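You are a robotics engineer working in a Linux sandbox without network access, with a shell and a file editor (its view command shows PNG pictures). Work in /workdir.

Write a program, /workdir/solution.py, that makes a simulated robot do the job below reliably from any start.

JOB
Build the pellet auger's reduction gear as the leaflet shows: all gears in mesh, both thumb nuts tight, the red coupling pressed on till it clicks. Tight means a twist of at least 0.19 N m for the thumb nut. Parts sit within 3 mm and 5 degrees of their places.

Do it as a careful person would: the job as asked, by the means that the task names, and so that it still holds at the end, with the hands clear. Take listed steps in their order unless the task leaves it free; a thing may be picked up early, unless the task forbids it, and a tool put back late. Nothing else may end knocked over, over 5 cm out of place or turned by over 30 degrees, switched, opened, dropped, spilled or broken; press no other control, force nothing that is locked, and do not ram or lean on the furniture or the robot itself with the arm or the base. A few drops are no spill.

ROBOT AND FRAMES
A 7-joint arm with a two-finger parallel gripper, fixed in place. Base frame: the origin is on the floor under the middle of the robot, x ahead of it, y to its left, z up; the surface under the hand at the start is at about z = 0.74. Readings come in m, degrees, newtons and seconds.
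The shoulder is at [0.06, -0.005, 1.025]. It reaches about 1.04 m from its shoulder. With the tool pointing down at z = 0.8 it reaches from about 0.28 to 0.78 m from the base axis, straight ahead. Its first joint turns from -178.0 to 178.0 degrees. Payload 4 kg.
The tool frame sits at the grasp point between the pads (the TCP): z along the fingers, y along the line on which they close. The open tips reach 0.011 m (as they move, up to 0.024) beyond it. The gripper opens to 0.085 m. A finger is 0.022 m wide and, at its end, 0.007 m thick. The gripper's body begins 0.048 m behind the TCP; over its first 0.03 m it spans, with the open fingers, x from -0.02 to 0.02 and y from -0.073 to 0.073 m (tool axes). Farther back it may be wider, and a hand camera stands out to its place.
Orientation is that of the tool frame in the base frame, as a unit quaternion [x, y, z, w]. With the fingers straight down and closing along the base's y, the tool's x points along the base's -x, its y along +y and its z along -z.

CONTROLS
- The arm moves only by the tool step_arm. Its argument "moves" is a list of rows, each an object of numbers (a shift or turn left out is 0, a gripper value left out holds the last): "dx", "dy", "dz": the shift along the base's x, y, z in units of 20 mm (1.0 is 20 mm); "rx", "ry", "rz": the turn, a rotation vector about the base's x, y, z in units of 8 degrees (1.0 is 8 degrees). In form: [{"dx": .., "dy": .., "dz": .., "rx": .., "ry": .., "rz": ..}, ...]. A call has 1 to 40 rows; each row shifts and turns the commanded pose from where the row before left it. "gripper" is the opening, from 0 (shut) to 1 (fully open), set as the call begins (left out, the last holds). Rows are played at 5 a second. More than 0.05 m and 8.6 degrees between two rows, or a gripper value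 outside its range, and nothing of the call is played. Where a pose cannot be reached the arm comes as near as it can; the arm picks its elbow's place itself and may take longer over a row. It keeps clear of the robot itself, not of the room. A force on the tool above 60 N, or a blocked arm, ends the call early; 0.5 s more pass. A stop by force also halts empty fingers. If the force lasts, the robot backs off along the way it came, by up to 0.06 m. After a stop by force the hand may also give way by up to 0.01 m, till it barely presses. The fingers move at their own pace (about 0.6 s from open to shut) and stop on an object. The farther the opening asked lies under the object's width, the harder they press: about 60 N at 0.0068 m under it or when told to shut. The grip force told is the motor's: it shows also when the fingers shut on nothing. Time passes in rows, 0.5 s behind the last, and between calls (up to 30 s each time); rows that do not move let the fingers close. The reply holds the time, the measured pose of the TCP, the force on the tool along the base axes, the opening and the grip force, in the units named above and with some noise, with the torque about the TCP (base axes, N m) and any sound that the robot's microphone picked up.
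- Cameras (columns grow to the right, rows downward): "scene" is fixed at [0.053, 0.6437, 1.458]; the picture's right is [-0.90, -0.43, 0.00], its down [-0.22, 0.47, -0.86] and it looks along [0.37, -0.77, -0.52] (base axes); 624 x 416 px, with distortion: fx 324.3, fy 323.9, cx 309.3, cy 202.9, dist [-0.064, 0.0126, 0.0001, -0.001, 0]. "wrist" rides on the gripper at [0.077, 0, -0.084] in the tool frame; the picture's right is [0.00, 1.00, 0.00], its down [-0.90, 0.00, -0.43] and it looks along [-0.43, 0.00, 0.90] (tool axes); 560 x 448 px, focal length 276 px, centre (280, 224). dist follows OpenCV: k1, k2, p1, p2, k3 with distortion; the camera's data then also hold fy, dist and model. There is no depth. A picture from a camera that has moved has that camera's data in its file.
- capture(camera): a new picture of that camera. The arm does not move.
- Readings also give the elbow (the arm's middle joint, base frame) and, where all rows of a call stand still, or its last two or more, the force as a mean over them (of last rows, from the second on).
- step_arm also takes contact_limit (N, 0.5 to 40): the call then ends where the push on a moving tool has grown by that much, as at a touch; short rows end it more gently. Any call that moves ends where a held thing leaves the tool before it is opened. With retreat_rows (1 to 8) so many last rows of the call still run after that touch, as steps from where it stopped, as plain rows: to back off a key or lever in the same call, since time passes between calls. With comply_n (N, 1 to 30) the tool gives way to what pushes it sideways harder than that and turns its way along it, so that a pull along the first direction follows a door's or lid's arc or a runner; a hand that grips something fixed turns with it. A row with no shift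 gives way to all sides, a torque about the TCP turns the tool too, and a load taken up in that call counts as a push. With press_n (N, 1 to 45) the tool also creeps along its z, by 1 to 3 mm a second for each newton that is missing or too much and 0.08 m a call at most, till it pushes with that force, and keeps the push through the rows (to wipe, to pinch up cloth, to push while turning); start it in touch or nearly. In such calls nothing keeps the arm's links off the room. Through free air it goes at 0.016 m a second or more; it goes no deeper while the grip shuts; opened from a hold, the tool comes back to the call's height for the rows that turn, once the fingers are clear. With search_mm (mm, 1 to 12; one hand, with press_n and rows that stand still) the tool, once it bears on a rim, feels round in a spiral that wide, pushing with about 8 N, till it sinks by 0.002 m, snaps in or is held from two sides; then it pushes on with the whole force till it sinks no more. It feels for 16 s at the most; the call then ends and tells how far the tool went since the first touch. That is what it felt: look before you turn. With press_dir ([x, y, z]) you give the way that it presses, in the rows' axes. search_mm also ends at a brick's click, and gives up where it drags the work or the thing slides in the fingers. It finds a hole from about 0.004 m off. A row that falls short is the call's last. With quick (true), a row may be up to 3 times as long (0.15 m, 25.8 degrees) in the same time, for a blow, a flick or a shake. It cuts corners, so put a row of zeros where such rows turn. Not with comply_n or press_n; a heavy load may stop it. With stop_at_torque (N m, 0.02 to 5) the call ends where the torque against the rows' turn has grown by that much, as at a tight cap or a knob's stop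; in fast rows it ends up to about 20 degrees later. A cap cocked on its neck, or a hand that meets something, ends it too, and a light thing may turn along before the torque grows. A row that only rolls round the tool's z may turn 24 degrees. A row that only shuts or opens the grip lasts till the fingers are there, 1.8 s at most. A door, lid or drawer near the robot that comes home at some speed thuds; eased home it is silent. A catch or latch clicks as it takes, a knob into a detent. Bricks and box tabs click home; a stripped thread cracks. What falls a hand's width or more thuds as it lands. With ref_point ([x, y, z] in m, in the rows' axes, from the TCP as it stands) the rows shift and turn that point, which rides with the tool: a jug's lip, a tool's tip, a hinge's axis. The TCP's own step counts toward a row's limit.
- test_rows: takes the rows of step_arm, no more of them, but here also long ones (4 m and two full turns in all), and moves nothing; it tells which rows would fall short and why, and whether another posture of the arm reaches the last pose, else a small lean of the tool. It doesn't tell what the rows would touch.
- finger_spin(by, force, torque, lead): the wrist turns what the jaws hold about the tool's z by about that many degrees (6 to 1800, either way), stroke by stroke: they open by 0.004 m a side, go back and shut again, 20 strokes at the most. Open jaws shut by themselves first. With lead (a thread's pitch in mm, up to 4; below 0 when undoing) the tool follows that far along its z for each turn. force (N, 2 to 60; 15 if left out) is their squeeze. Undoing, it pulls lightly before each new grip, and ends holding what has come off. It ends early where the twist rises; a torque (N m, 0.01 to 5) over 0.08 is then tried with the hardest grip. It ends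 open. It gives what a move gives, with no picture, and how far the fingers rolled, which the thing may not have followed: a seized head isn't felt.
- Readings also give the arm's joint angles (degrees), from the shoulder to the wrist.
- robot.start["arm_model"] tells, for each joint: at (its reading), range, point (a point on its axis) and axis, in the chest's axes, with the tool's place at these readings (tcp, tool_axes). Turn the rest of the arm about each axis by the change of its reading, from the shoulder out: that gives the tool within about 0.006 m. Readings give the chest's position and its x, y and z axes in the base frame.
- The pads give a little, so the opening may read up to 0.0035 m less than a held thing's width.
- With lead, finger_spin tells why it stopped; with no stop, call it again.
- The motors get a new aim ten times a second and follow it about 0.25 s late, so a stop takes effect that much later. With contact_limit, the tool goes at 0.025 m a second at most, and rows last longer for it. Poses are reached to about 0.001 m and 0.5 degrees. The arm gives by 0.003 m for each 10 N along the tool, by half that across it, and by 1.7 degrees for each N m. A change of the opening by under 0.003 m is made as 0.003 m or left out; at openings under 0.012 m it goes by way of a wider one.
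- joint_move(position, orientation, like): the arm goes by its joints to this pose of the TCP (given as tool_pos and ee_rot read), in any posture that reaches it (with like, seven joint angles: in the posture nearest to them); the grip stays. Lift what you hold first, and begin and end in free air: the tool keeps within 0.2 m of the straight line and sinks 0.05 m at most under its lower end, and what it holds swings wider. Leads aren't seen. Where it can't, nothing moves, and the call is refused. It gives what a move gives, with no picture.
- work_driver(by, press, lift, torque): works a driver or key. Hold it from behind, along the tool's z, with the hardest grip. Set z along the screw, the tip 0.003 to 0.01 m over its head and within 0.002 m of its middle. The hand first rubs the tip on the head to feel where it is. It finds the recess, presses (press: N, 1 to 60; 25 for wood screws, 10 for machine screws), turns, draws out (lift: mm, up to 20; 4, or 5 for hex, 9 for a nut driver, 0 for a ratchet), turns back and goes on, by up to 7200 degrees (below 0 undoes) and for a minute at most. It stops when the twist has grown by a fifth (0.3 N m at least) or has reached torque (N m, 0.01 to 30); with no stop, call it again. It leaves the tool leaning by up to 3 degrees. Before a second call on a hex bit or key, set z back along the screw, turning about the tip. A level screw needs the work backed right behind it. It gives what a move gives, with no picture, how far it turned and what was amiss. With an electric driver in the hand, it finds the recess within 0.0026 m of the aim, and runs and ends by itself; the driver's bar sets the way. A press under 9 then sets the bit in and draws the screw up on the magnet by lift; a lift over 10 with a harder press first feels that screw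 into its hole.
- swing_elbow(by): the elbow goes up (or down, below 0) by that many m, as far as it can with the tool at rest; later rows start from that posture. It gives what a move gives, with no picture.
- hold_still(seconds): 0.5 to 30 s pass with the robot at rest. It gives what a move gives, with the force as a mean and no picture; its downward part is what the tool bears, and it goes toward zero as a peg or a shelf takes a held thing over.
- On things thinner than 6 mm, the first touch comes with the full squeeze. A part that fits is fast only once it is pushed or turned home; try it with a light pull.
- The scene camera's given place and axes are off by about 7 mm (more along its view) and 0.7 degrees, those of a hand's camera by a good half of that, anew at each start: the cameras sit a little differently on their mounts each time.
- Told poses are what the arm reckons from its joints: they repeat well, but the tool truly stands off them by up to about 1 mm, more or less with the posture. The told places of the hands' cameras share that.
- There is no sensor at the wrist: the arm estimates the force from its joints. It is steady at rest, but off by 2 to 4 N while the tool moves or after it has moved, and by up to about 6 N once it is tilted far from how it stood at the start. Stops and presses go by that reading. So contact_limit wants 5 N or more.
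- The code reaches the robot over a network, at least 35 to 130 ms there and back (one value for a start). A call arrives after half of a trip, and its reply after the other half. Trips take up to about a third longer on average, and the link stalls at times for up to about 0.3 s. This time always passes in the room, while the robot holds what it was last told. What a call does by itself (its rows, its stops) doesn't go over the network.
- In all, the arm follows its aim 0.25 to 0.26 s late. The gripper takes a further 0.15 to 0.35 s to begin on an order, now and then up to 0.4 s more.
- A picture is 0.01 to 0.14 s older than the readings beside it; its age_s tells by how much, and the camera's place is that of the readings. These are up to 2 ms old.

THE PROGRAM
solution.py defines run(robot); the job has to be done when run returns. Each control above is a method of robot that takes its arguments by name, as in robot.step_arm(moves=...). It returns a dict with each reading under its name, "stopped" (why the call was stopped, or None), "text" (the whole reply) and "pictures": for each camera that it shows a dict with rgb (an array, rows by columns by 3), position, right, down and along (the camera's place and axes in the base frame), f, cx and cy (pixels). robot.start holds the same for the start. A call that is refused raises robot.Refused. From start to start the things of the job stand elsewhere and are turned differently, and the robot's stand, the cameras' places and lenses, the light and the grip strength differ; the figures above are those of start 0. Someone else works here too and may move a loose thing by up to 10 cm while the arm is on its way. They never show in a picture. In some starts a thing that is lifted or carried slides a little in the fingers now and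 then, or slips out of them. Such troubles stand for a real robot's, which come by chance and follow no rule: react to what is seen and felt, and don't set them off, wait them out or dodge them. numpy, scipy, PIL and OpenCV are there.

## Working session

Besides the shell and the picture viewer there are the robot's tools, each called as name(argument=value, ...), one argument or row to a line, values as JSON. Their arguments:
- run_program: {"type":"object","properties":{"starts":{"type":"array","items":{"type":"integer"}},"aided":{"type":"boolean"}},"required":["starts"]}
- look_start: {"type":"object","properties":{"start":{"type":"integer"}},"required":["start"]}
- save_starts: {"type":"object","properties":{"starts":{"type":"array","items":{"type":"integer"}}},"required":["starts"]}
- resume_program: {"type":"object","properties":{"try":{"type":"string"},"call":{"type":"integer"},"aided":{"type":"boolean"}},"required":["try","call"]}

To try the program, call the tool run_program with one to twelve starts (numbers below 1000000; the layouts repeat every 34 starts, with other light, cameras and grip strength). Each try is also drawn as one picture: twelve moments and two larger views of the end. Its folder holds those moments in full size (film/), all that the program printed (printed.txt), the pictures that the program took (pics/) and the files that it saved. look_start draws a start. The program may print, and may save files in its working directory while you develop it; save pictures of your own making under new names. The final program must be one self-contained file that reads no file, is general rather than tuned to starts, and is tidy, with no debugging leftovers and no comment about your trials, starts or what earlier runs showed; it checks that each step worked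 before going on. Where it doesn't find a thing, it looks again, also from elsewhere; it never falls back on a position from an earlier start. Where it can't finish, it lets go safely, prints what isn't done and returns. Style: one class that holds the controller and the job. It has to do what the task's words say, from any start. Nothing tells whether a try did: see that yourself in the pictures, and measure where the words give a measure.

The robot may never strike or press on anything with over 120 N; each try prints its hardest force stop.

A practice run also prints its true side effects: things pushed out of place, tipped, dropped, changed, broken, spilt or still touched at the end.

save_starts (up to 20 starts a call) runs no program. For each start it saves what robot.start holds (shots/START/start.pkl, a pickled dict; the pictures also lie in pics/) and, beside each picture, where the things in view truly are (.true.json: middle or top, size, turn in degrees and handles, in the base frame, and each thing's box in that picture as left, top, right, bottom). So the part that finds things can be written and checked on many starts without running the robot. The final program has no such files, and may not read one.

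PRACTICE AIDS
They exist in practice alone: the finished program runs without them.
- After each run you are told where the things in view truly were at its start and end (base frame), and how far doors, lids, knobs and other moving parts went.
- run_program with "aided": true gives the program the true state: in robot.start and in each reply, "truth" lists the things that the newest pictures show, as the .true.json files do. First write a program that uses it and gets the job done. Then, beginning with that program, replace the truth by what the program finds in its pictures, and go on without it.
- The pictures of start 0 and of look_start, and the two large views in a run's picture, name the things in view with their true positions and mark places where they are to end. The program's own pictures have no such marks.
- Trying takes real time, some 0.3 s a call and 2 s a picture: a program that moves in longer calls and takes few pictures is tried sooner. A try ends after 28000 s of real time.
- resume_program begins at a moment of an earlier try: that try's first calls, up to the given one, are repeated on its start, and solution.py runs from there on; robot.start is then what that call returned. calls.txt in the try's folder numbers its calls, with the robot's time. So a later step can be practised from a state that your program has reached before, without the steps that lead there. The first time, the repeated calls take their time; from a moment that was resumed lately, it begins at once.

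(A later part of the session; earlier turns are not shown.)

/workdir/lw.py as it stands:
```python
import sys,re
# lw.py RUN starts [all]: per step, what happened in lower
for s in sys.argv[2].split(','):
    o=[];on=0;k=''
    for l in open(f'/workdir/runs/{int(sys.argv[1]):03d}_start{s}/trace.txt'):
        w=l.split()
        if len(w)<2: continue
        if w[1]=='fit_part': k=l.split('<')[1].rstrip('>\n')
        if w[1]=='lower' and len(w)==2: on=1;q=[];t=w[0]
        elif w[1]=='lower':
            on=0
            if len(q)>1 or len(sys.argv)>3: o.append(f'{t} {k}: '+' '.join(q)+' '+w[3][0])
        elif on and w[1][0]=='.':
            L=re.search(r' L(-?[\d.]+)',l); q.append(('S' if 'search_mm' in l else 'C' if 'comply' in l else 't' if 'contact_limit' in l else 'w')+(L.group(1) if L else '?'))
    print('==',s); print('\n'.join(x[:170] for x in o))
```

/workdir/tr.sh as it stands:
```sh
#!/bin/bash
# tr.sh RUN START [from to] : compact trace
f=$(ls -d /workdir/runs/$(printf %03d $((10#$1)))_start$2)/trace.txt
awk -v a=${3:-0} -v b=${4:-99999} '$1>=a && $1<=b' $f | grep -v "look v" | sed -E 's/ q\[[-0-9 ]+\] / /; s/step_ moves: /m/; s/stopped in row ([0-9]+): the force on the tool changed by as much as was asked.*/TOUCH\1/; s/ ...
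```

run_program(
  starts=[4,6,13,9,0,21,24],
  aided=true,
)

```text
start 4: the program ran to its end; ended at 1381 s after 750 calls; force stops 0; side effects: none; picture: runs/024_start4/film.png
truly, at the start (base frame, m): gear base middle [0.486, 0.341, 0.779], turned -45.0 degrees; sealed bearing middle [0.573, 0.375, 0.744], turned 148.0 degrees; sealed bearing middle [0.243, 0.304, 0.744], turned -165.0 degrees; axle pin middle [0.341, 0.465, 0.78], turned -45.0 degrees; double gear middle [0.202, 0.429, 0.765], turned 129.0 degrees; short spacer middle [0.332, 0.436, 0.758], turned 140.0 degrees; long spacer middle [0.508, 0.51, 0.76], turned -68.0 degrees; sealed bearing middle [0.834, 0.146, 0.756], turned -134.0 degrees; sealed bearing middle [0.85, 0.204, 0.756], turned 117.0 degrees; axle pin middle [0.643, 0.193, 0.78], turned -39.0 degrees; double gear middle [0.56, 0.048, 0.753], turned 73.0 degrees; short spacer middle [0.705, -0.011, 0.758], turned 162.0 degrees; long spacer middle [0.75, -0.037, 0.76], turned 36.0 degrees; brass gear wheel middle [0.382, 0.237, 0.788], turned 172.0 degrees; motor pinion middle [0.479, 0.165, 0.775], turned 77.0 degrees; bearing plate middle [0.403, 0.227, 0.745], turned 163.0 degrees
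truly, at the end (base frame, m): gear base middle [0.486, 0.34, 0.779], turned -46.0 degrees; axle pin middle [0.473, 0.354, 0.774], turned -53.0 degrees; double gear middle [0.473, 0.354, 0.769], turned 50.0 degrees; sealed bearing middle [0.527, 0.299, 0.806], turned -75.0 degrees; sealed bearing middle [0.446, 0.381, 0.806], turned 153.0 degrees; axle pin middle [0.499, 0.326, 0.774], turned -34.0 degrees; double gear middle [0.499, 0.327, 0.782], turned 77.0 degrees; brass gear wheel middle [0.446, 0.381, 0.789], turned -177.0 degrees; motor pinion middle [0.526, 0.299, 0.786], turned 84.0 degrees; bearing plate middle [0.486, 0.34, 0.802], turned 134.0 degrees; thumb nut middle [0.409, 0.419, 0.815], turned 167.0 degrees; thumb nut middle [0.563, 0.261, 0.815], turned -115.0 degrees; drive coupling middle [0.446, 0.382, 0.825], turned 72.0 degrees; parts board middle [0.286, 0.52, 0.754], turned -45.0 degrees; leaflet middle [0.668, 0.61, 0.873], turned -40.0 degrees
Step 13: the plate slipped from the fingers.
The reduction gear is built.
sim 1382 real 4652 cpu 44 MB 379

start 6: the program ran to its end; ended at 1451 s after 762 calls; force stops 0; side effects: none; picture: runs/024_start6/film.png
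truly, at the start (base frame, m): gear base middle [0.406, 0.463, 0.779], turned -39.0 degrees; sealed bearing middle [0.258, 0.245, 0.744], turned -84.0 degrees; sealed bearing middle [0.393, 0.353, 0.744], turned 152.0 degrees; axle pin middle [0.248, 0.577, 0.78], turned -45.0 degrees; double gear middle [0.184, 0.836, 0.753], turned -88.0 degrees; long spacer middle [0.107, 0.731, 0.76], turned 13.0 degrees; sealed bearing middle [0.763, 0.142, 0.744], turned 107.0 degrees; sealed bearing middle [0.444, 0.278, 0.744], turned 178.0 degrees; axle pin middle [0.542, 0.264, 0.78], turned -45.0 degrees; double gear middle [0.6, 0.028, 0.753], turned -79.0 degrees; short spacer middle [0.328, 0.38, 0.746], turned -44.0 degrees; long spacer middle [0.658, 0.224, 0.772], turned 119.0 degrees; brass gear wheel middle [0.469, 0.555, 0.778], turned -123.0 degrees; motor pinion middle [0.658, 0.161, 0.787], turned -162.0 degrees; bearing plate middle [0.289, 0.338, 0.745], turned -47.0 degrees; thumb nut middle [0.188, 0.542, 0.76], turned 87.0 degrees
truly, at the end (base frame, m): gear base middle [0.404, 0.46, 0.779], turned -38.0 degrees; sealed bearing middle [0.358, 0.496, 0.809], turned -66.0 degrees; axle pin middle [0.388, 0.472, 0.774], turned -56.0 degrees; double gear middle [0.388, 0.472, 0.769], turned -39.0 degrees; sealed bearing middle [0.449, 0.425, 0.806], turned 144.0 degrees; axle pin middle [0.419, 0.448, 0.774], turned 114.0 degrees; double gear middle [0.419, 0.448, 0.782], turned -72.0 degrees; brass gear wheel middle [0.358, 0.496, 0.789], turned -117.0 degrees; motor pinion middle [0.449, 0.425, 0.786], turned -114.0 degrees; bearing plate middle [0.404, 0.46, 0.802], turned -38.0 degrees; thumb nut middle [0.317, 0.528, 0.815], turned 68.0 degrees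; thumb nut middle [0.49, 0.392, 0.815], turned -94.0 degrees; drive coupling middle [0.358, 0.496, 0.825], turned -128.0 degrees; parts board middle [0.192, 0.632, 0.754], turned -45.0 degrees; leaflet middle [0.606, 0.706, 0.873], turned -44.0 degrees; parts board middle [0.597, 0.209, 0.754], turned -45.0 degrees
Step 18: the coupling slipped from the fingers.
The reduction gear is built.
sim 1451 real 5221 cpu 43 MB 379

start 13: the program ran to its end; ended at 1489 s after 775 calls; force stops 0; side effects: none; picture: runs/024_start13/film.png
truly, at the start (base frame, m): gear base middle [0.565, 0.028, 0.779], turned 99.0 degrees; sealed bearing middle [0.414, 0.282, 0.756], turned 23.0 degrees; sealed bearing middle [0.426, 0.133, 0.754], turned -177.0 degrees; axle pin middle [0.52, 0.224, 0.78], turned -89.0 degrees; double gear middle [0.394, 0.478, 0.753], turned 76.0 degrees; short spacer middle [0.518, 0.519, 0.746], turned 35.0 degrees; long spacer middle [0.708, 0.399, 0.76], turned 120.0 degrees; sealed bearing middle [0.703, -0.123, 0.744], turned 137.0 degrees; sealed bearing middle [0.533, -0.43, 0.744], turned -75.0 degrees; axle pin middle [0.514, -0.184, 0.78], turned -95.0 degrees; double gear middle [0.442, -0.187, 0.765], turned 39.0 degrees; short spacer middle [0.59, -0.184, 0.758], turned -105.0 degrees; long spacer middle [0.548, -0.218, 0.772], turned -178.0 degrees; brass gear wheel middle [0.432, 0.01, 0.788], turned 152.0 degrees; motor pinion middle [0.706, -0.287, 0.775], turned 54.0 degrees; bearing plate middle [0.414, 0.02, 0.745], turned -97.0 degrees
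truly, at the end (base frame, m): gear base middle [0.565, 0.028, 0.779], turned 99.0 degrees; sealed bearing middle [0.575, -0.029, 0.807], turned -21.0 degrees; axle pin middle [0.568, 0.009, 0.774], turned -127.0 degrees; double gear middle [0.562, 0.047, 0.782], turned -23.0 degrees; long spacer middle [0.547, 0.136, 0.776], turned 99.0 degrees; sealed bearing middle [0.556, 0.084, 0.806], turned -21.0 degrees; axle pin middle [0.562, 0.047, 0.774], turned -69.0 degrees; double gear middle [0.568, 0.009, 0.769], turned 0.0 degrees; long spacer middle [0.583, -0.081, 0.776], turned -167.0 degrees; brass gear wheel middle [0.575, -0.029, 0.789], turned 142.0 degrees; motor pinion middle [0.556, 0.084, 0.786], turned 103.0 degrees; bearing plate middle [0.565, 0.028, 0.802], turned 99.0 degrees; thumb nut middle [0.583, -0.081, 0.815], turned -91.0 degrees; thumb nut middle [0.547, 0.136, 0.815], turned -59.0 degrees; drive coupling middle [0.575, -0.029, 0.825], turned 118.0 degrees; leaflet middle [0.868, 0.032, 0.873], turned -91.0 degrees
Step 4: the bearing is no longer where it was.
The reduction gear is built.
sim 1488 real 4490 cpu 75 MB 379

start 9: the program ran to its end; ended at 1330 s after 700 calls; force stops 0; side effects: none; picture: runs/024_start9/film.png
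truly, at the start (base frame, m): gear base middle [0.481, 0.329, 0.779], turned -45.0 degrees; sealed bearing middle [0.224, 0.299, 0.744], turned -73.0 degrees; axle pin middle [0.271, 0.465, 0.78], turned -45.0 degrees; double gear middle [0.455, 0.495, 0.753], turned 127.0 degrees; long spacer middle [0.278, 0.538, 0.772], turned -87.0 degrees; sealed bearing middle [0.499, 0.05, 0.756], turned -7.0 degrees; sealed bearing middle [0.568, 0.084, 0.756], turned -116.0 degrees; axle pin middle [0.578, 0.158, 0.78], turned -45.0 degrees; double gear middle [0.695, -0.033, 0.753], turned -83.0 degrees; short spacer middle [0.596, 0.217, 0.758], turned -24.0 degrees; long spacer middle [0.774, 0.185, 0.76], turned 161.0 degrees; brass gear wheel middle [0.391, 0.51, 0.781], turned 129.0 degrees; motor pinion middle [0.61, 0.389, 0.775], turned 92.0 degrees; bearing plate middle [0.348, 0.202, 0.745], turned 161.0 degrees; thumb nut middle [0.247, 0.726, 0.748], turned -18.0 degrees; thumb nut middle [0.526, -0.072, 0.748], turned -104.0 degrees
truly, at the end (base frame, m): gear base middle [0.479, 0.328, 0.779], turned -46.0 degrees; sealed bearing middle [0.519, 0.287, 0.806], turned 41.0 degrees; axle pin middle [0.492, 0.314, 0.774], turned -80.0 degrees; double gear middle [0.466, 0.342, 0.769], turned 89.0 degrees; long spacer middle [0.403, 0.407, 0.776], turned -78.0 degrees; sealed bearing middle [0.439, 0.369, 0.806], turned 37.0 degrees; sealed bearing middle [0.519, 0.287, 0.755], turned -134.0 degrees; axle pin middle [0.466, 0.342, 0.774], turned -2.0 degrees; double gear middle [0.492, 0.315, 0.782], turned -87.0 degrees; long spacer middle [0.555, 0.248, 0.776], turned 157.0 degrees; brass gear wheel middle [0.439, 0.369, 0.789], turned -141.0 degrees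; motor pinion middle [0.519, 0.287, 0.786], turned 91.0 degrees; bearing plate middle [0.479, 0.328, 0.802], turned 134.0 degrees; thumb nut middle [0.555, 0.249, 0.815], turned -142.0 degrees; thumb nut middle [0.403, 0.408, 0.815], turned -77.0 degrees; drive coupling middle [0.44, 0.37, 0.825], turned -82.0 degrees
Step 17: the nut slipped from the fingers.
The reduction gear is built.
sim 1330 real 4813 cpu 43 MB 379

start 0: the program ran to its end; ended at 1460 s after 785 calls; force stops 0; side effects: none; picture: runs/024_start0/film.png
truly, at the start (base frame, m): gear base middle [0.509, -0.117, 0.779], turned 64.0 degrees; sealed bearing middle [0.542, 0.076, 0.756], turned -140.0 degrees; sealed bearing middle [0.373, 0.229, 0.756], turned 58.0 degrees; axle pin middle [0.433, 0.091, 0.78], turned -89.0 degrees; double gear middle [0.251, 0.244, 0.753], turned -24.0 degrees; short spacer middle [0.473, 0.266, 0.758], turned 179.0 degrees; long spacer middle [0.665, 0.008, 0.76], turned 94.0 degrees; sealed bearing middle [0.357, -0.494, 0.752], turned 17.0 degrees; sealed bearing middle [0.56, -0.426, 0.756], turned -28.0 degrees; axle pin middle [0.526, -0.358, 0.78], turned -99.0 degrees; double gear middle [0.272, -0.192, 0.758], turned -140.0 degrees; short spacer middle [0.455, -0.482, 0.758], turned -22.0 degrees; long spacer middle [0.632, -0.265, 0.76], turned -117.0 degrees; brass gear wheel middle [0.349, -0.082, 0.788], turned -121.0 degrees; motor pinion middle [0.473, -0.404, 0.787], turned -100.0 degrees; bearing plate middle [0.337, -0.12, 0.745], turned -101.0 degrees
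truly, at the end (base frame, m): gear base middle [0.509, -0.117, 0.779], turned 64.0 degrees; sealed bearing middle [0.484, -0.168, 0.806], turned 3.0 degrees; axle pin middle [0.501, -0.134, 0.774], turned -57.0 degrees; double gear middle [0.518, -0.1, 0.782], turned -50.0 degrees; long spacer middle [0.558, -0.018, 0.776], turned 97.0 degrees; sealed bearing middle [0.536, -0.065, 0.806], turned 5.0 degrees; sealed bearing middle [0.535, -0.065, 0.755], turned 34.0 degrees; axle pin middle [0.518, -0.1, 0.774], turned -84.0 degrees; double gear middle [0.501, -0.133, 0.769], turned -118.0 degrees; long spacer middle [0.461, -0.215, 0.776], turned -86.0 degrees; brass gear wheel middle [0.485, -0.168, 0.789], turned -126.0 degrees; motor pinion middle [0.536, -0.065, 0.786], turned -54.0 degrees; bearing plate middle [0.51, -0.117, 0.802], turned 64.0 degrees; thumb nut middle [0.461, -0.215, 0.815], turned 11.0 degrees; thumb nut middle [0.558, -0.018, 0.815], turned -33.0 degrees; drive coupling middle [0.485, -0.168, 0.825], turned -32.0 degrees
Step 8: the short spacer slipped from the fingers.
Step 18: the coupling is no longer where it was.
The reduction gear is built.
sim 1460 real 4735 cpu 45 MB 379

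start 21: the program ran to its end; ended at 1487 s after 1235 calls; force stops 0; side effects: none; picture: runs/024_start21/film.png
truly, at the start (base frame, m): gear base middle [0.465, 0.368, 0.779], turned -43.0 degrees; sealed bearing middle [0.062, 0.556, 0.744], turned -143.0 degrees; axle pin middle [0.306, 0.5, 0.78], turned -45.0 degrees; double gear middle [0.392, 0.27, 0.764], turned -83.0 degrees; long spacer middle [0.532, 0.494, 0.76], turned -112.0 degrees; sealed bearing middle [0.84, 0.079, 0.744], turned -60.0 degrees; sealed bearing middle [0.609, 0.0, 0.756], turned -7.0 degrees; axle pin middle [0.607, 0.191, 0.78], turned -46.0 degrees; double gear middle [0.713, 0.191, 0.765], turned 132.0 degrees; long spacer middle [0.711, -0.027, 0.76], turned -36.0 degrees; brass gear wheel middle [0.623, 0.366, 0.778], turned 49.0 degrees; motor pinion middle [0.528, 0.01, 0.775], turned 52.0 degrees; bearing plate middle [0.405, 0.267, 0.745], turned 145.0 degrees; thumb nut middle [0.338, 0.661, 0.76], turned -175.0 degrees; thumb nut middle [0.669, -0.083, 0.748], turned 23.0 degrees; drive coupling middle [0.168, 0.364, 0.752], turned 25.0 degrees
truly, at the end (base frame, m): gear base middle [0.465, 0.368, 0.779], turned -43.0 degrees; sealed bearing middle [0.503, 0.573, 0.744], turned 179.0 degrees; axle pin middle [0.451, 0.381, 0.774], turned -68.0 degrees; double gear middle [0.392, 0.27, 0.764], turned -83.0 degrees; long spacer middle [0.532, 0.494, 0.76], turned -112.0 degrees; sealed bearing middle [0.84, 0.079, 0.744], turned -60.0 degrees; sealed bearing middle [0.609, 0.0, 0.756], turned -7.0 degrees; axle pin middle [0.479, 0.355, 0.774], turned -32.0 degrees; double gear middle [0.713, 0.191, 0.765], turned 132.0 degrees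; short spacer middle [0.782, 0.405, 0.746], turned -11.0 degrees; long spacer middle [0.711, -0.027, 0.76], turned -36.0 degrees; brass gear wheel middle [0.623, 0.366, 0.778], turned 49.0 degrees; motor pinion middle [0.528, 0.01, 0.775], turned 52.0 degrees; bearing plate middle [0.405, 0.267, 0.745], turned 145.0 degrees; thumb nut middle [0.338, 0.661, 0.76], turned -175.0 degrees; thumb nut middle [0.669, -0.083, 0.748], turned 23.0 degrees
Step 3: the bearing cannot be gripped in a way that fits.
Step 3: the bearing cannot be gripped in a way that fits.
Step 3: the bearing cannot be gripped in a way that fits.
Step 3: the bearing cannot be gripped in a way that fits.
Step 3: the bearing cannot be gripped in a way that fits.
Step 3: the bearing cannot be gripped in a way that fits.
Step 3: the bearing cannot be gripped in a way that fits.
Step 3: the bearing cannot be gripped in a way that fits.
Step 3: the bearing cannot be gripped in a way that fits.
Step 3: the bearing cannot be gripped in a way that fits.
Not fitted: bearing, bearing, short spacer, wheel, double gear, short spacer, double gear, long spacer, long spacer, pinion, plate, bearing, bearing, nut, nut, coupling.
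sim 1487 real 1870 cpu 69 MB 379

start 24: the program ran to its end; ended at 549 s after 296 calls; force stops 0; side effects: none; picture: runs/024_start24/film.png
truly, at the start (base frame, m): gear base middle [0.491, -0.148, 0.779], turned -75.0 degrees; sealed bearing middle [0.262, -0.099, 0.744], turned -92.0 degrees; sealed bearing middle [0.372, -0.255, 0.744], turned -12.0 degrees; axle pin middle [0.47, 0.087, 0.78], turned -90.0 degrees; double gear middle [0.376, 0.054, 0.765], turned -171.0 degrees; short spacer middle [0.671, 0.008, 0.746], turned 76.0 degrees; long spacer middle [0.659, -0.075, 0.76], turned -10.0 degrees; sealed bearing middle [0.612, -0.171, 0.744], turned 89.0 degrees; sealed bearing middle [0.616, -0.578, 0.744], turned -114.0 degrees; axle pin middle [0.47, -0.347, 0.78], turned -90.0 degrees; double gear middle [0.269, -0.237, 0.753], turned -131.0 degrees; short spacer middle [0.456, -0.579, 0.746], turned -34.0 degrees; long spacer middle [0.303, -0.435, 0.76], turned -58.0 degrees; brass gear wheel middle [0.428, 0.341, 0.778], turned 30.0 degrees; motor pinion middle [0.604, -0.417, 0.787], turned -114.0 degrees; bearing plate middle [0.281, -0.076, 0.751], turned -91.0 degrees
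truly, at the end (base frame, m): gear base middle [0.491, -0.148, 0.779], turned -75.0 degrees; sealed bearing middle [0.262, -0.099, 0.744], turned -92.0 degrees; sealed bearing middle [0.372, -0.255, 0.744], turned -12.0 degrees; axle pin middle [0.47, 0.087, 0.78], turned -90.0 degrees; double gear middle [0.376, 0.054, 0.765], turned -171.0 degrees; short spacer middle [0.671, 0.008, 0.746], turned 76.0 degrees; long spacer middle [0.659, -0.075, 0.76], turned -10.0 degrees; sealed bearing middle [0.612, -0.171, 0.744], turned 89.0 degrees; sealed bearing middle [0.616, -0.578, 0.744], turned -114.0 degrees; axle pin middle [0.47, -0.347, 0.78], turned -90.0 degrees; double gear middle [0.269, -0.237, 0.753], turned -131.0 degrees; long spacer middle [0.303, -0.435, 0.76], turned -58.0 degrees; brass gear wheel middle [0.428, 0.341, 0.778], turned 30.0 degrees; motor pinion middle [0.604, -0.417, 0.787], turned -114.0 degrees; bearing plate middle [0.281, -0.076, 0.751], turned -91.0 degrees; thumb nut middle [0.299, 0.192, 0.748], turned -92.0 degrees
Step 1: the bearing is no longer where it was.
Step 1: the fingers did not close on the bearing.
Step 1: the fingers did not close on the bearing.
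Step 1: the fingers did not close on the bearing.
Step 1: the fingers did not close on the bearing.
Step 1: the fingers did not close on the bearing.
Step 1: the bearing is no longer where it was.
Step 1: the fingers did not close on the bearing.
Step 1: the fingers did not close on the bearing.
Step 1: the fingers did not close on the bearing.
Not fitted: pin, pin, bearing, bearing, short spacer, wheel, double gear, short spacer, double gear, long spacer, long spacer, pinion, plate, bearing, bearing, nut, nut, coupling.
sim 549 real 593 cpu 49 MB 379
```

```bash
cd /workdir; grep -il click runs/024_start*/trace.txt; grep -i -E "click|crack|thud" runs/024_start*/trace.txt | cut -c1-260; for s in 4 6 13 9 0; do grep -E "fit_part <|!!" runs/024_start$s/trace.txt | awk '{printf "%d:%s ", $1, $3}'; echo; done; python3 lw.py 024 4,6,13,9,0
```

```text
97:<pin 143:<pin 180:<bearing 251:<bearing 322:<short 355:<wheel 384:<double 421:<short 454:<double 486:<long 520:<long 556:<pinion 585:<plate 604:the 618:<plate 653:<bearing 765:<bearing 857:<nut 1061:<nut 1268:<coupling 
94:<pin 140:<pin 169:<bearing 242:<bearing 320:<short 352:<wheel 399:<double 439:<short 471:<double 562:<long 602:<long 638:<pinion 676:<plate 711:<bearing 788:<bearing 862:<nut 1073:<nut 1301:<coupling 1321:the 1334:<coupling 
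98:<pin 148:<pin 178:<bearing 228:<bearing 236:the 248:<bearing 305:<short 337:<wheel 367:<double 398:<short 432:<double 466:<long 516:<long 551:<pinion 586:<plate 625:<bearing 692:<bearing 756:<nut 987:<nut 1399:<coupling 
96:<pin 146:<pin 176:<bearing 248:<bearing 317:<short 348:<wheel 385:<double 422:<short 456:<double 490:<long 523:<long 557:<pinion 585:<plate 620:<bearing 703:<bearing 776:<nut 1013:<nut 1037:the 1052:<nut 1255:<coupling 
103:<pin 152:<pin 181:<bearing 233:<bearing 287:<short 322:<wheel 354:<double 442:<short 462:the 476:<short 508:<double 549:<long 584:<long 618:<pinion 653:<plate 693:<bearing 768:<bearing 842:<nut 1056:<nut 1323:<coupling 1336:the 1349:<coupling 
== 4
166.3 pin 19.2 6: t13.9 S5.4 t5.4 T
202.4 bearing -57.5 11: t15.3 S12.8 t12.7 T
275.1 bearing 57.5 11: t15.0 S12.5 t12.5 T
409.2 double gear -19.2 16: t30.0 w33.2 t17.5 T
703.2 bearing -57.5 62: t85.2 S80.2 t80.1 T
== 6
190.6 bearing -57.5 11: t14.2 S13.1 t13.1 T
264.3 bearing 57.5 11: t14.5 S14.2 t14.2 F
279.8 bearing 57.5 11: t14.5 S13.8 t13.8 T
374.6 wheel -57.5 10.5: t21.9 S11.8 t11.8 T
497.9 double gear 19.2 29: t41.5 w44.7 t41.7 w45.3 t40.0 w43.2 t41.2 S40.9 t40.9 w44.1 t42.0 F
537.0 double gear 19.2 29: t64.4 S30.6 t30.6 T
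662.6 pinion 57.5 11.5: t22.0 w24.5 t18.9 S11.4 t11.4 T
1095.7 nut 111 67: t77.7 S74.1 t74.1 T
1386.9 coupling -57.5 71: t86.4 S84.2 t81.1 T
== 13
488.9 long spacer -111 16: t77.8 S16.6 t16.6 T
577.7 pinion 57.5 11.5: t22.2 w24.8 t12.0 T
1426.1 coupling -57.5 71: t85.2 S84.0 t80.0 T
== 9
199.8 bearing -57.5 11: t14.7 S14.0 t14.0 T
271.0 bearing 57.5 11: t14.9 S13.4 t13.4 T
376.1 wheel -57.5 10.5: t17.6 S10.1 t10.0 T
407.8 double gear -19.2 16: t29.1 w32.5 t29.1 w32.8 t15.9 T
802.4 nut -111 67: t78.3 S74.3 t74.3 T
== 0
408.8 double gear -19.2 16: t18.6 C18.6 t18.6 S19.1 t19.0 C18.6 t18.6 T
539.2 double gear 19.2 29: t40.5 w44.0 t29.9 T
643.4 pinion 57.5 11.5: t22.1 w25.1 t12.1 T
```

View /workdir/runs/024_start4/film.png

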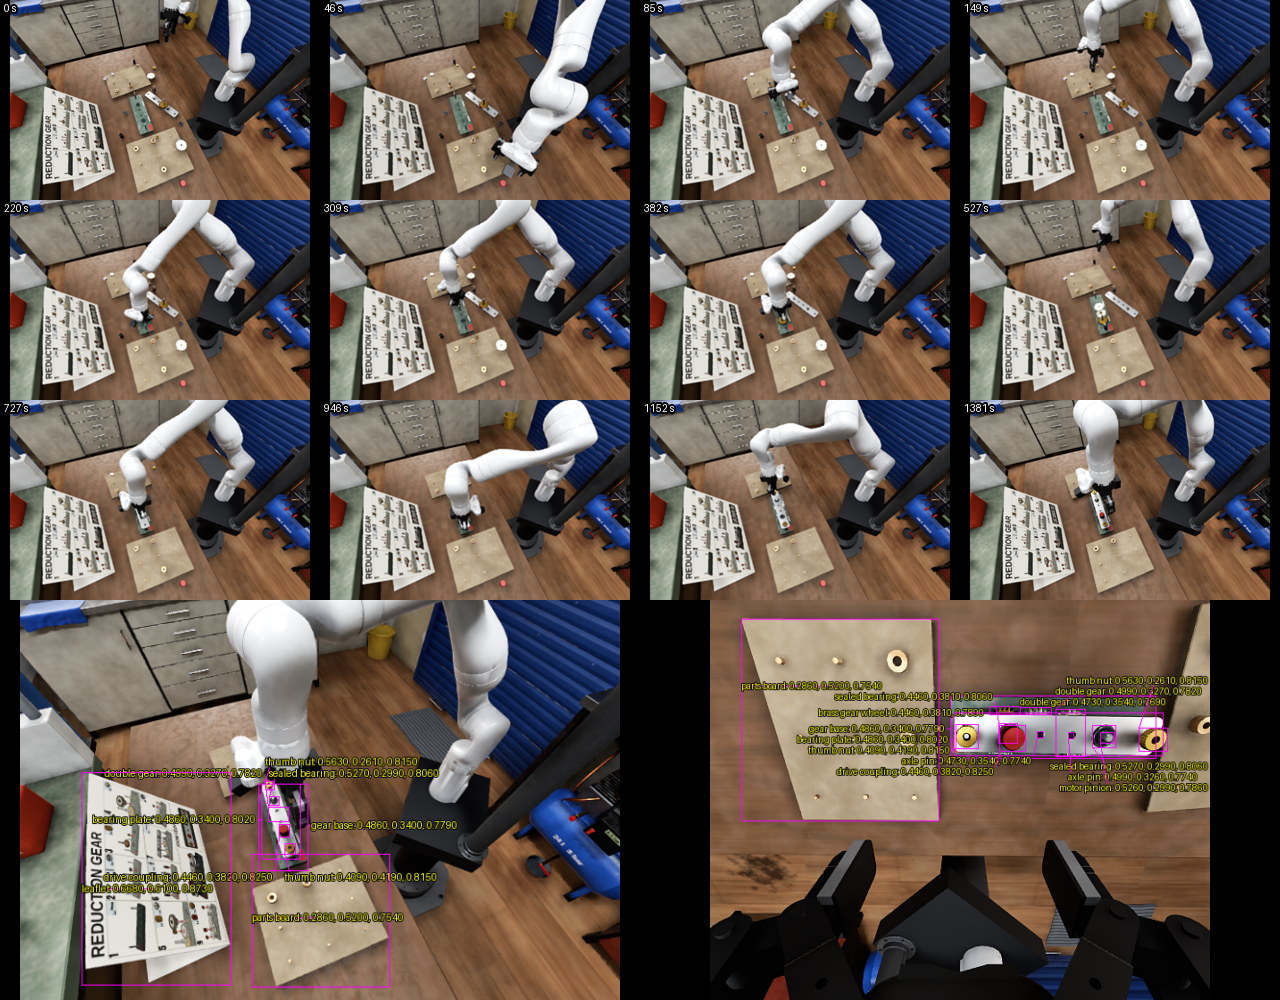

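```bash
cd /workdir && W=170 ./tr.sh 24 4 1290 1390 | sed -E 's/ e\[[^]]*\] [0-9.]+//' | cut -c1-150
```

```text
1293.3   .670 m18 p[.4459 .3804 .8743] L108.8 F[.5 .5 .8] w.0248 
1293.3   fit_held v190 -> <held coupling [-.4 0. 25.5] a-.0 m.68>
1293.3   check_base [v190] -> True <base [.4859 .3395 .74] t0 y-45.6 m.62>
1294.9   .672 m4 p[.4459 .3808 .8595] L94.0 F[-.5 -.3 .5] w.0248 
1294.9   fit_held v191 -> <held coupling [-.4 0. 25.5] a-.0 m.71>
1294.9   check_base [v191] -> True <base [.4861 .3393 .74] t0 y-45.5 m.68>
1296.3   .674 m3 p[.4461 .3806 .8557] L90.2 F[.1 -.2 -.5] w.0248 
1296.3  lower 
1298.0   .675 m9, cl: 6 p[.4463 .3812 .8504] L84.9 F[-2. -.8 1.6] w.0248 TOUCH6
1298.0  lower -> True
1298.0  push .8375 25
1298.9   .676 m2 p[.4465 .3811 .8501] L84.6 F[-2.4 -.9 4.7] w.0248 
1299.9   .677 m2 p[.4463 .3813 .8497] L84.2 F[-2.1 -.6 6.9] w.0248 
1300.9   .678 m2 p[.4464 .3812 .8492] L83.7 F[-2.8 -1.6 9.7] w.0248 
1301.8   .679 m2 p[.4467 .3815 .8485] L83.0 F[-2.6 -2.4 13.] w.0248 
1302.8   .680 m2 p[.4462 .3812 .8445] L79.0 F[-1.5 -.5 11.7] w.0248 
1303.8   .681 m2 p[.4465 .3813 .8445] L79.0 F[-2.6 -.9 14.8] w.0248 
1304.7   .682 m2 p[.4466 .3815 .8444] L78.9 F[-2.8 -1.4 19.2] w.0248 
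1305.7   .683 m2 p[.4466 .3816 .8441] L78.6 F[-3.5 -2.2 23.2] w.0248 
1306.7   .684 m2 p[.4466 .3817 .844] L78.5 F[-3.8 -2.6 24.5] w.0245 
1307.6   .685 m2 p[.4466 .3816 .8436] L78.1 F[-4.2 -2.9 26.] w.0245 
1308.6   .686 m2 p[.4465 .3815 .8436] L78.1 F[-3.6 -2.4 26.] w.0245 
1309.6   .687 m2 p[.4465 .3815 .8435] L78.0 F[-4. -2.7 27.6] w.0245 
1311.4   .688 m6 p[.4463 .3813 .8439] L78.4 F[-1. 1. -.8] w.0245 
1311.4  push -> .8435
1313.0  .689 m1, g: .38 p[.4463 .3813 .8439] F[-.8 .9 -1.3] w.0325 
1313.0  press_home 78.36
1314.2   .690 m3 p[.446 .3807 .8714] F[-.6 -.5 -.2] w.0325 
1315.6   .691 m1, g: .0 p[.446 .3808 .8714] F[-.6 -.5 -.2] w.0 
1316.5   .692 m2 p[.446 .3808 .8714] F[-.6 -.5 -.2] w.0 
1318.3   .693 m6, cl: 6 p[.4466 .3805 .8657] F[-.8 -1.5 -.6] w.0 TOUCH6
1318.3   push .8552 52
1319.2    .694 m2 p[.4466 .3807 .8657] F[-1.8 -.9 4.] w.0 
1320.2    .695 m2 p[.4464 .3807 .8657] F[-1.7 -1.3 6.9] w.0 
1321.2    .696 m2 p[.4468 .3806 .8657] F[-2.6 -1.7 11.8] w.0 
1322.1    .697 m2 p[.4471 .3808 .8655] F[-3.3 -2.7 15.2] w.0 
1323.1    .698 m2 p[.447 .3807 .8655] F[-3.5 -2.4 18.] w.0 
1324.1    .699 m2 p[.4472 .3807 .8653] F[-4.3 -3.4 22.4] w.0 
1325.0    .700 m2 p[.447 .3806 .865] F[-4.1 -2.2 26.] w.0 
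1326.0    .701 m2 p[.4469 .3807 .8645] F[-4.6 -2.8 29.3] w.0 
1327.0    .702 m2 p[.447 .3808 .8641] F[-5.5 -3.7 32.9] w.0 
1328.0    .703 m2 p[.4468 .3808 .8599] F[-3.1 -3.9 29.6] w.0 heard: snap
1328.9    .704 m2 p[.4468 .3808 .8599] F[-3.7 -4.8 33.4] w.0 
1329.9    .705 m2 p[.4468 .3808 .8599] F[-4.5 -5.6 36.6] w.0 
1330.9    .706 m2 p[.4467 .3808 .8599] F[-4.5 -6.3 41.3] w.0 
1331.8    .707 m2 p[.4468 .3807 .8598] F[-5.5 -6.1 44.3] w.0 
1332.8    .708 m2 p[.4467 .3806 .8598] F[-5.5 -6.6 48.8] w.0 
1333.8    .709 m2 p[.4467 .3806 .8598] F[-5.8 -6.9 50.4] w.0 
1334.8    .710 m2 p[.4467 .3806 .8598] F[-5.8 -6.9 50.4] w.0 
1335.7    .711 m2 p[.4466 .3806 .8598] F[-4.9 -6.6 51.5] w.0 
1338.3    .712 m10 p[.4457 .3805 .8604] F[-1.3 1.5 1.1] w.0 
1338.3   push -> .8598
1338.3  press_home -> 71.59
1338.3  seen_height 
1339.9   .713 m5 p[.4456 .3802 .884] F[-.6 -1.4 .8] w.0 
1341.2   .714 m1, g: .59 p[.4456 .3802 .8839] F[-.5 -2. .6] w.0496 
1341.2   check_base [v192] -> True <base [.4859 .3394 .74] t0 y-45.7 m.77>
1341.2   find_on_axis [v192] -> <coupling [.4456 .3812 .8133] t0 m.55>
1343.4   .716 m7, g: 1 p[.4741 .3237 .9423] F[.3 -1.4 -.4] w.0853 
1345.9   .718 m9, g: 1 p[.3898 .4093 .9426] F[.1 .4 -.7] w.0853 
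1345.9   check_base [v193,v194] -> True <base [.4863 .3394 .74] t0 y-45.5 m.75>
1345.9   find_on_axis [v193,v194] -> <coupling [.446 .3813 .8133] t0 m.61>
1345.9  seen_height -> 73.31
1345.9  press_home 73.31
1347.0   .720 m1 p[.3897 .4092 .9426] F[.6 .1 -.8] w.0853 
1348.6   .721 m1, g: .0 p[.3897 .4092 .9427] F[.6 .1 -.8] w.0 
1350.8   .722 m8 p[.4458 .38 .8661] F[-.1 .3 -0.] w.0 
1352.1   .723 m4, cl: 6 p[.4469 .3806 .8601] F[.4 -.7 5.2] w.0 
1352.1   push .8552 52
1353.1    .724 m2 p[.4466 .3807 .8601] F[.3 -1.7 9.] w.0 
1354.1    .725 m2 p[.447 .3811 .8601] F[-1.2 -2.4 12.5] w.0 
1355.0    .726 m2 p[.4471 .3809 .86] F[-1.8 -2.3 17.] w.0 
1356.0    .727 m2 p[.4471 .3809 .86] F[-2.6 -3. 20.2] w.0 
1357.0    .728 m2 p[.447 .3808 .86] F[-2. -2.8 23.1] w.0 
1358.0    .729 m2 p[.447 .3808 .8599] F[-2.8 -3.8 27.9] w.0 
1359.0    .730 m2 p[.447 .3809 .8599] F[-3.5 -4.5 31.2] w.0 
1359.9    .731 m2 p[.4471 .3809 .8598] F[-4.7 -5.8 35.9] w.0 
1360.9    .732 m2 p[.447 .3807 .8598] F[-5. -5.2 39.3] w.0 
1361.9    .733 m2 p[.4471 .3807 .8597] F[-6. -6.3 44.1] w.0 
1362.8    .734 m2 p[.447 .3807 .8597] F[-5.8 -6.5 47.2] w.0 
1363.8    .735 m2 p[.4468 .3806 .8596] F[-5.6 -7.1 51.5] w.0 
1364.8    .736 m2 p[.4468 .3806 .8596] F[-6.4 -7.9 54.8] w.0 
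1365.8    .737 m2 p[.4467 .3805 .8596] F[-5.8 -6.3 55.8] w.0 
1366.8    .738 m2 p[.4467 .3803 .8597] F[-5.8 -6.4 55.7] w.0 
1367.7    .739 m2 p[.4467 .3802 .8597] F[-6.1 -6.5 57.3] w.0 
1370.3    .740 m10 p[.4466 .3804 .8602] F[-.8 -.8 5.9] w.0 
1370.3   push -> .8597
1370.3  press_home -> 71.49
1370.3  seen_height 
1371.9   .741 m5 p[.4461 .38 .8808] F[-.4 -.8 .1] w.0 
1373.3   .742 m1, g: .59 p[.446 .38 .8806] F[-.4 -.8 -.1] w.0505 
1373.3   check_base [v195] -> True <base [.4862 .3398 .74] t0 y-45.6 m.73>
1373.3   find_on_axis [v195] -> <coupling [.4459 .3814 .8129] t0 m.58>
1375.5   .744 m7, g: 1 p[.474 .3243 .9432] F[.3 .7 -.2] w.0853 
1378.0   .746 m9, g: 1 p[.3885 .4091 .9435] F[-.2 -.3 -.1] w.0853 
1378.0   check_base [v196,v197] -> True <base [.4864 .3396 .74] t0 y-45.5 m.76>
1378.0   find_on_axis [v196,v197] -> <coupling [.4456 .381 .8111] t0 m.59>
1378.0  seen_height -> 71.14
1379.1 .748 m1, g: 1 p[.3887 .4092 .9435] F[.4 -.7 -.2] w.0853 
1380.3 .749 m3 p[.3894 .4094 .9836] F[.3 .7 0.] w.0853 
1381.5 .750 m3 p[.3895 .4091 1.0235] F[.1 -.3 -.2] w.0853 
```

```bash
cd /workdir && grep -h "heard" runs/024_start*/trace.txt | sed -E 's/.*heard/heard/' | sort | uniq -c; for s in 4 6 13 9 0; do echo "== $s"; grep -E "fit_part <|!!|press_home ->|seen_height ->|tighten|heard" runs/024_start$s/trace.txt | sed -E 's/ +\.[0-9]+ .*(F\[[^]]*\]).*heard/ \1 heard/' | awk '{if($2=="fit_part") printf "\n%d:%s ", $1, $3; else {$1=""; printf "%s;", $0}}' | sed 's/press_home ->/P/g; s/seen_height ->/V/g' | cut -c1-200; echo; done
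```

```text
      5 heard: snap
== 4

97:<pin  V 6.832;
143:<pin  V 7.662;
180:<bearing  P 10.08; V 10.88;
251:<bearing  P 10.18; V 9.965;
322:<short  V 16.09;
355:<wheel  V 10.82;
384:<double  V 15.01;
421:<short  V 43.43;
454:<double  V 30.29;
486:<long  V 16.81;
520:<long  V 15.88;
556:<pinion  V 11.27;
585:<plate  !! the plate slipped from the fingers;
618:<plate  V 57.46;
653:<bearing  P 61.11; V 61.77;
765:<bearing  P 60.91; V 61.89;
857:<nut  tighten 74.38; tighten -> 68.98; V 66.88;
1061:<nut  tighten 75.16; tighten -> 68.56; V 67.96;
1268:<coupling  F[-3.1 -3.9 29.6] heard: snap; P 71.59; V 73.31; P 71.49; V 71.14;

== 6

94:<pin  V 6.15;
140:<pin  V 6.474;
169:<bearing  P 7.881; V 10.42;
242:<bearing  P 10.38; V 10.5;
320:<short  V 15.96;
352:<wheel  V 11.41;
399:<double  V 16.57;
439:<short  V 43.19;
471:<double  V 29.46;
562:<long  V 16.55;
602:<long  V 15.84;
638:<pinion  V 11.67;
676:<plate  V 57.67;
711:<bearing  P 64.6; V 63.03;
788:<bearing  P 61.3; V 61.65;
862:<nut  tighten 74.77; tighten -> 67.27; V 66.84;
1073:<nut  tighten 74.13; tighten -> 65.93; V 67.18;
1301:<coupling  !! the coupling slipped from the fingers;
1334:<coupling  F[ 0.7 -1.8 33.5] heard: snap; P 71.88; V 71.1;

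== 13

98:<pin  V 6.825;
148:<pin  V 6.768;
178:<bearing  P 10.58; V 10.34;
228:<bearing  !! the bearing is no longer where it was;
248:<bearing  P 10.58; V 10.7;
305:<short  V 15.54;
337:<wheel  V 10.7;
367:<double  V 16.35;
398:<short  V 43.24;
432:<double  V 29.01;
466:<long  V 16.31;
516:<long  V 16.42;
551:<pinion  V 11.76;
586:<plate  V 57.19;
625:<bearing  P 61.6; V 61.82;
692:<bearing  P 61.7; V 62.02;
756:<nut  tighten 76.83; tighten -> 71.23; V 66.59;
987:<nut  tighten 75; tighten -> 68.6; V 66.7;
1399:<coupling  F[-4.1 -0.5 27.9] heard: snap; P 72.48; V 72.09;

== 9

96:<pin  V 7.73;
146:<pin  V 6.625;
176:<bearing  P 11.48; V 10.75;
248:<bearing  P 11.08; V 10.73;
317:<short  V 15.61;
348:<wheel  V 10.6;
385:<double  V 16.24;
422:<short  V 42.53;
456:<double  V 29.06;
490:<long  V 16.52;
523:<long  V 16.53;
557:<pinion  V 11.38;
585:<plate  V 56.26;
620:<bearing  P 62.2; V 61.83;
703:<bearing  P 62.2; V 61.81;
776:<nut  tighten 74.31; tighten -> 69.21; V 66.7;
1013:<nut  !! the nut slipped from the fingers;
1052:<nut  tighten 73.94; tighten -> 69.24; V 67.82;
1255:<coupling  F[-1.5 -3. 18.7] heard: snap; P 72.48; V 71.53;

== 0

103:<pin  V 6.512;
152:<pin  V 6.502;
181:<bearing  P 10.48; V 10.63;
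233:<bearing  P 10.38; V 10.14;
287:<short  V 15.64;
322:<wheel  V 10.59;
354:<double  V 15.76;
442:<short  !! the short spacer slipped from the fingers;
476:<short  V 43.33;
508:<double  V 29.52;
549:<long  V 15.7;
584:<long  V 16;
618:<pinion  V 11.29;
653:<plate  V 56.65;
693:<bearing  P 61.4; V 61.71;
768:<bearing  P 61.3; V 61.44;
842:<nut  tighten 74.38; tighten -> 67.18; V 68.22;
1056:<nut  tighten 74.73; tighten -> 69.93; V 66.77;
1323:<coupling  !! the coupling is no longer where it was;
1349:<coupling  F[-1.2 0.1 17.8] heard: snap; P 72.28; V 72.84; P 71.58; V 71.95;
```

```bash
cd /workdir && W=170 ./tr.sh 24 6 730 790 | sed -E 's/ e\[[^]]*\] [0-9.]+//' | cut -c1-120; echo; W=170 ./tr.sh 24 6 186 240 | sed -E 's/ e\[[^]]*\] [0-9.]+//' | cut -c1-120 | awk 'NR<16 || NR%3==0'
```

```text
 730.5   .474 m3 p[.2573 .2443 .8105] L44.3 F[.1 .1 -2.6] w.0255 
 730.5   fit_held v142 -> <held bearing [-.3 0. 26.2] a-.0 m.80>
 730.5  line_up 
 733.9   .476 m14 p[.3585 .4954 .8753] L109.1 F[0. -1.6 -1.9] w.0255 
 733.9   fit_held v143 -> <held bearing [-.3 0. 26.2] a-.0 m.46>
 733.9   check_base [v143] -> True <base [.4035 .4599 .74] t0 y-38.0 m.59>
 735.4   .478 m4 p[.3584 .4958 .8604] L94.2 F[-.6 -.4 -.4] w.0255 
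 735.4   fit_held v144 -> <held bearing [-.3 0. 26.2] a-.0 m.31>
 735.4   check_base [v144] -> True <base [.4037 .4594 .74] t0 y-38.0 m.61>
 736.8   .480 m3 p[.3588 .4948 .8567] L90.5 F[.5 -1.2 -0.] w.0255 
 736.8  lower 
 738.4   .481 m11, cl: 6 p[.3587 .4955 .8506] L84.4 F[-.1 -.3 .7] w.0255 TOUCH6
 738.4  lower -> True
 738.4  push .833 25
 739.4   .482 m2 p[.3587 .4956 .8506] L84.4 F[-.4 -1.1 3.7] w.0255 
 740.3   .483 m2 p[.3589 .4958 .8506] L84.4 F[-1.1 -1. 7.7] w.0255 
 741.3   .484 m2 p[.3591 .4962 .8499] L83.7 F[-.4 -1.3 9.2] w.0255 
 742.2   .485 m2 p[.359 .4962 .8486] L82.4 F[-.6 -.8 11.6] w.0255 
 743.2   .486 m2 p[.359 .4962 .8486] L82.4 F[-.8 -1.3 16.1] w.0255 
 744.1   .487 m2 p[.3589 .496 .8486] L82.4 F[-.7 -1.2 18.2] w.0255 
 745.1   .488 m2 p[.359 .4963 .8473] L81.1 F[-1.1 -1.2 20.] w.0255 
 746.0   .489 m2 p[.3587 .4959 .8466] L80.4 F[-.5 -.3 21.4] w.0255 
 747.0   .490 m2 p[.3588 .4959 .8458] L79.6 F[-.7 -.3 22.2] w.0255 
 747.9   .491 m2 p[.3588 .4962 .8451] L78.9 F[-.6 -.6 23.1] w.0253 
 748.9   .492 m2 p[.3586 .4956 .8439] L77.7 F[-.9 1.2 23.3] w.0253 
 749.8   .493 m2 p[.3586 .4958 .8424] L76.2 F[-1.2 -.2 23.8] w.0253 
 750.8   .494 m2 p[.3588 .4954 .8418] L75.6 F[-1.4 .7 23.5] w.0253 
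 751.7   .495 m2 p[.3585 .4955 .8406] L74.4 F[-.9 -.4 23.7] w.0253 
 752.6   .496 m2 p[.3585 .4955 .8406] L74.4 F[-1.1 -.4 23.8] w.0253 
 753.6   .497 m2 p[.3586 .4955 .8393] L73.1 F[-2. -.1 24.3] w.0253 
 754.5   .498 m2 p[.3591 .4954 .8381] L71.9 F[-2.5 -.1 23.8] w.0253 
 755.5   .499 m2 p[.359 .4955 .8377] L71.5 F[-1.3 -.6 23.2] w.0253 
 756.4   .500 m2 p[.359 .4956 .8363] L70.1 F[-.7 -.1 22.4] w.0253 
 757.4   .501 m2 p[.3589 .4953 .8351] L68.9 F[-.9 -.4 22.3] w.0253 
 758.3   .502 m2 p[.3586 .4956 .8335] L67.3 F[-1.3 -.1 22.4] w.0253 
 759.3   .503 m2 p[.3586 .4956 .8321] L65.9 F[-1.3 0. 22.8] w.0253 
 761.0   .504 m6 p[.359 .4954 .832] L65.8 F[-1. .9 -.6] w.0253 
 761.0  push -> .8321
 762.2  .505 m1, g: .39 p[.359 .4954 .8321] F[-.8 .4 -1.] w.0331 
 762.2  press_home 65.81
 763.1   .506 m2 p[.3594 .4951 .8439] F[-1. -.7 -.5] w.0331 
 764.2   .507 m1, g: .15 p[.3589 .495 .8436] F[-.8 -.9 -.6] w.012 
 765.2   .508 m2 p[.3578 .495 .8435] F[-.4 -1.9 -.6] w.012 
 766.8   .509 m5, cl: 6 p[.3582 .495 .8396] F[-.7 -1.6 -1.1] w.012 TOUCH5
 766.8   push .8305 52
 767.8    .510 m2 p[.3581 .495 .8396] F[-1. -2.4 1.4] w.012 
 768.7    .511 m2 p[.3584 .4954 .8396] F[-1.6 -3.4 6.1] w.012 
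 769.6    .512 m2 p[.3586 .4954 .8396] F[-2.2 -3.4 9.] w.012 
 770.6    .513 m2 p[.3581 .4956 .8396] F[-2.7 -3.5 13.5] w.012 
 771.5    .514 m2 p[.3581 .4956 .8396] F[-2.9 -3.5 16.3] w.012 
 772.5    .515 m2 p[.3583 .4958 .8395] F[-3.3 -4.4 20.8] w.012 
 773.4    .516 m2 p[.3585 .4959 .8394] F[-4.1 -4.4 23.6] w.012 
 774.4    .517 m2 p[.3586 .4958 .8385] F[-4.6 -4.1 26.2] w.0124 
 775.3    .518 m2 p[.3585 .4957 .8383] F[-5.2 -5.2 29.7] w.0124 
 776.3    .519 m2 p[.3583 .4956 .8381] F[-4.7 -5.2 32.3] w.0124 
 777.2    .520 m2 p[.3581 .4956 .8375] F[-5.4 -5.4 36.3] w.0124 
 778.2    .521 m2 p[.358 .4955 .8375] F[-5.7 -6.3 40.1] w.0124 
 779.1    .522 m2 p[.358 .4954 .8374] F[-6.5 -6.3 42.8] w.0124 
 780.0    .523 m2 p[.3579 .4953 .8373] F[-6.3 -7.6 47.3] w.0124 
 781.0    .524 m2 p[.3579 .4952 .8372] F[-6.8 -7. 48.2] w.0124 
 781.9    .525 m2 p[.3579 .4951 .8371] F[-7.2 -7.4 49.7] w.0129 
 782.9    .526 m2 p[.3579 .4951 .8371] F[-7.3 -8.1 51.3] w.0129 
 785.6    .527 m11 p[.3582 .4954 .8376] F[-.5 -1. .4] w.012 
 785.6   push -> .8371
 785.6  press_home -> 64.6
 785.6  seen_height 
 787.2   .528 m5 p[.3581 .4956 .863] F[.3 -.2 -.9] w.012 
 788.3   .529 m1, g: .59 p[.358 .4956 .863] F[.4 -.2 -1.1] w.0499 
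 788.3   check_base [v145] -> True <base [.4039 .4593 .74] t0 y-38.3 m.60>
 788.3   find_on_axis [v145] -> <bearing [.3582 .4947 .803] t0 m.56>
 788.3  seen_height -> 63.03
 788.3 fit_part <bearing 57.5 62>
 788.3  inspect <bearing [.7619 .1426 .7408] t0 m.58 q2.06>

 187.8   .115 m13 p[.3605 .4981 .8049] L37.7 F[-.8 -1.2 -2.] w.0253 
 187.8   fit_held v46 -> <held bearing [.3 0. 27.2] a-.0 m.41>
 187.8   check_base [v46] -> True <base [.4057 .4621 .74] t0 y-38.9 m.49>
 189.3   .117 m4 p[.3606 .4978 .7902] L23.0 F[-.2 -1. -.6] w.0253 
 189.3   fit_held v47 -> <held bearing [.3 0. 27.2] a-.0 m.56>
 189.3   check_base [v47] -> True <base [.4055 .4619 .74] t0 y-38.9 m.42>
 190.6   .119 m3 p[.3605 .4974 .7864] L19.2 F[-0. -.5 -.5] w.0253 
 190.6  lower 
 191.9   .120 m4, cl: 6 p[.3607 .4983 .7814] L14.2 F[-.9 -.7 4.1] w.0253 
 208.7   .121 m8, press_n: 9, search_mm: 4 p[.3603 .4974 .7803] L13.1 F[-.7 -.5 7.] w.0253 the tool went since the first
 209.4   .122 m1, cl: 6 p[.3603 .4974 .7803] L13.1 F[-.3 3.7 10.] w.0253 
 209.4  lower -> True
 211.0  .123 m1, g: .39 p[.3602 .4973 .7801] F[.2 .2 -1.4] w.034 
 211.0  press_home 13.13
 212.1   .124 m2 p[.3606 .4923 .7809] F[-1.4 1.2 -1.5] w.034 
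 216.5   .127 m4, cl: 6 p[.3602 .4982 .7836] F[-.7 -.8 2.3] w.0253 
 218.4    .129 m2 p[.3603 .4985 .7836] F[-2.7 -2.2 10.5] w.0253 
 221.3    .132 m2 p[.3606 .4988 .7834] F[-3.3 -4.9 22.4] w.0253 
 224.1    .135 m2 p[.3607 .4993 .7802] F[-3.7 -4. 28.4] w.0253 
 226.9    .138 m2 p[.3608 .4992 .7801] F[-2.8 -3.3 38.1] w.0253 
 229.8    .141 m2 p[.3608 .4991 .7801] F[-1.1 -2.6 48.9] w.0253 
 232.6    .144 m2 p[.3608 .499 .7801] F[.4 -1.7 54.2] w.0253 
 235.5    .147 m2 p[.3608 .499 .7801] F[2.9 2.7 53.9] w.0253 
 239.4   push -> .7801
```

```bash
cd /workdir && for s in 4 13; do grep -E "finge|tighten" runs/024_start$s/trace.txt | sed -E 's/ q\[[-0-9 ]+\] / /' | cut -c1-400; done
```

```text
 604.7   !! the plate slipped from the fingers
 882.4  tighten 74.38
 945.8   .624 finge by: 1800, force: 15, torque: 0.26, lead: 1.25 p[0.4087 0.4187 0.8445] F[-2.  -0.4 -1. ] w0.0381 fingers rolled: 910.0 | strokes: 6
1018.3   .625 finge by: 1800, force: 15, torque: 0.26, lead: 1.25 p[0.4095 0.4187 0.8415] F[ 0.2 -0.7 -1.9] w0.0381 fingers rolled: 900.0 | strokes: 6
1058.2   .626 finge by: 1800, force: 15, torque: 0.26, lead: 1.25 p[0.4087 0.4189 0.8412] F[-1.1  1.3  0. ] w0.0381 fingers rolled: 322.0 | strokes: 4 | stopped: the twist at the wrist rose to the torque asked for
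1058.2  tighten -> 68.98
1088.8  tighten 75.16
1152.1   .650 finge by: 1800, force: 15, torque: 0.26, lead: 1.25 p[0.5628 0.2611 0.8445] F[ 0.6 -0.4  0.2] w0.0381 fingers rolled: 910.0 | strokes: 6
1211.8   .651 finge by: 1800, force: 15, torque: 0.26, lead: 1.25 p[0.5628 0.2609 0.8416] F[ 1.2 -1.3  0.2] w0.0381 fingers rolled: 720.0 | strokes: 5
1265.1   .652 finge by: 1800, force: 15, torque: 0.26, lead: 1.25 p[0.5631 0.2613 0.8404] F[ 0.5 -1.3 -0.9] w0.0381 fingers rolled: 501.0 | strokes: 5 | stopped: the twist at the wrist rose to the torque asked for
1265.1  tighten -> 68.56
 782.7  tighten 76.83
 845.7   .568 finge by: 1800, force: 15, torque: 0.26, lead: 1.25 p[ 0.5836 -0.0807  0.8459] F[ 1.2  2.  -0.5] w0.0383 fingers rolled: 920.0 | strokes: 6
 917.3   .569 finge by: 1800, force: 15, torque: 0.26, lead: 1.25 p[ 0.5836 -0.0804  0.8441] F[-0.1  0.8  1.7] w0.038 fingers rolled: 900.0 | strokes: 6
 979.4   .570 finge by: 1800, force: 15, torque: 0.26, lead: 1.25 p[ 0.5834 -0.0808  0.8428] F[ 2.  -0.2  0.7] w0.038 fingers rolled: 553.0 | strokes: 6 | stopped: the twist at the wrist rose to the torque asked for
 979.4  tighten -> 71.23
1220.4  tighten 75
1283.6   .708 finge by: 1800, force: 15, torque: 0.26, lead: 1.25 p[0.548  0.1369 0.8444] F[-0.   0.6 -0.5] w0.0389 fingers rolled: 920.0 | strokes: 6
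1357.4   .709 finge by: 1800, force: 15, torque: 0.26, lead: 1.25 p[0.547  0.1374 0.842 ] F[ 1.   0.3 -0. ] w0.0389 fingers rolled: 900.0 | strokes: 6
1397.0   .710 finge by: 1800, force: 15, torque: 0.26, lead: 1.25 p[0.5478 0.137  0.8413] F[ 1.2 -0.  -1.6] w0.0383 fingers rolled: 322.0 | strokes: 4 | stopped: the twist at the wrist rose to the torque asked for
1397.0  tighten -> 68.6
```

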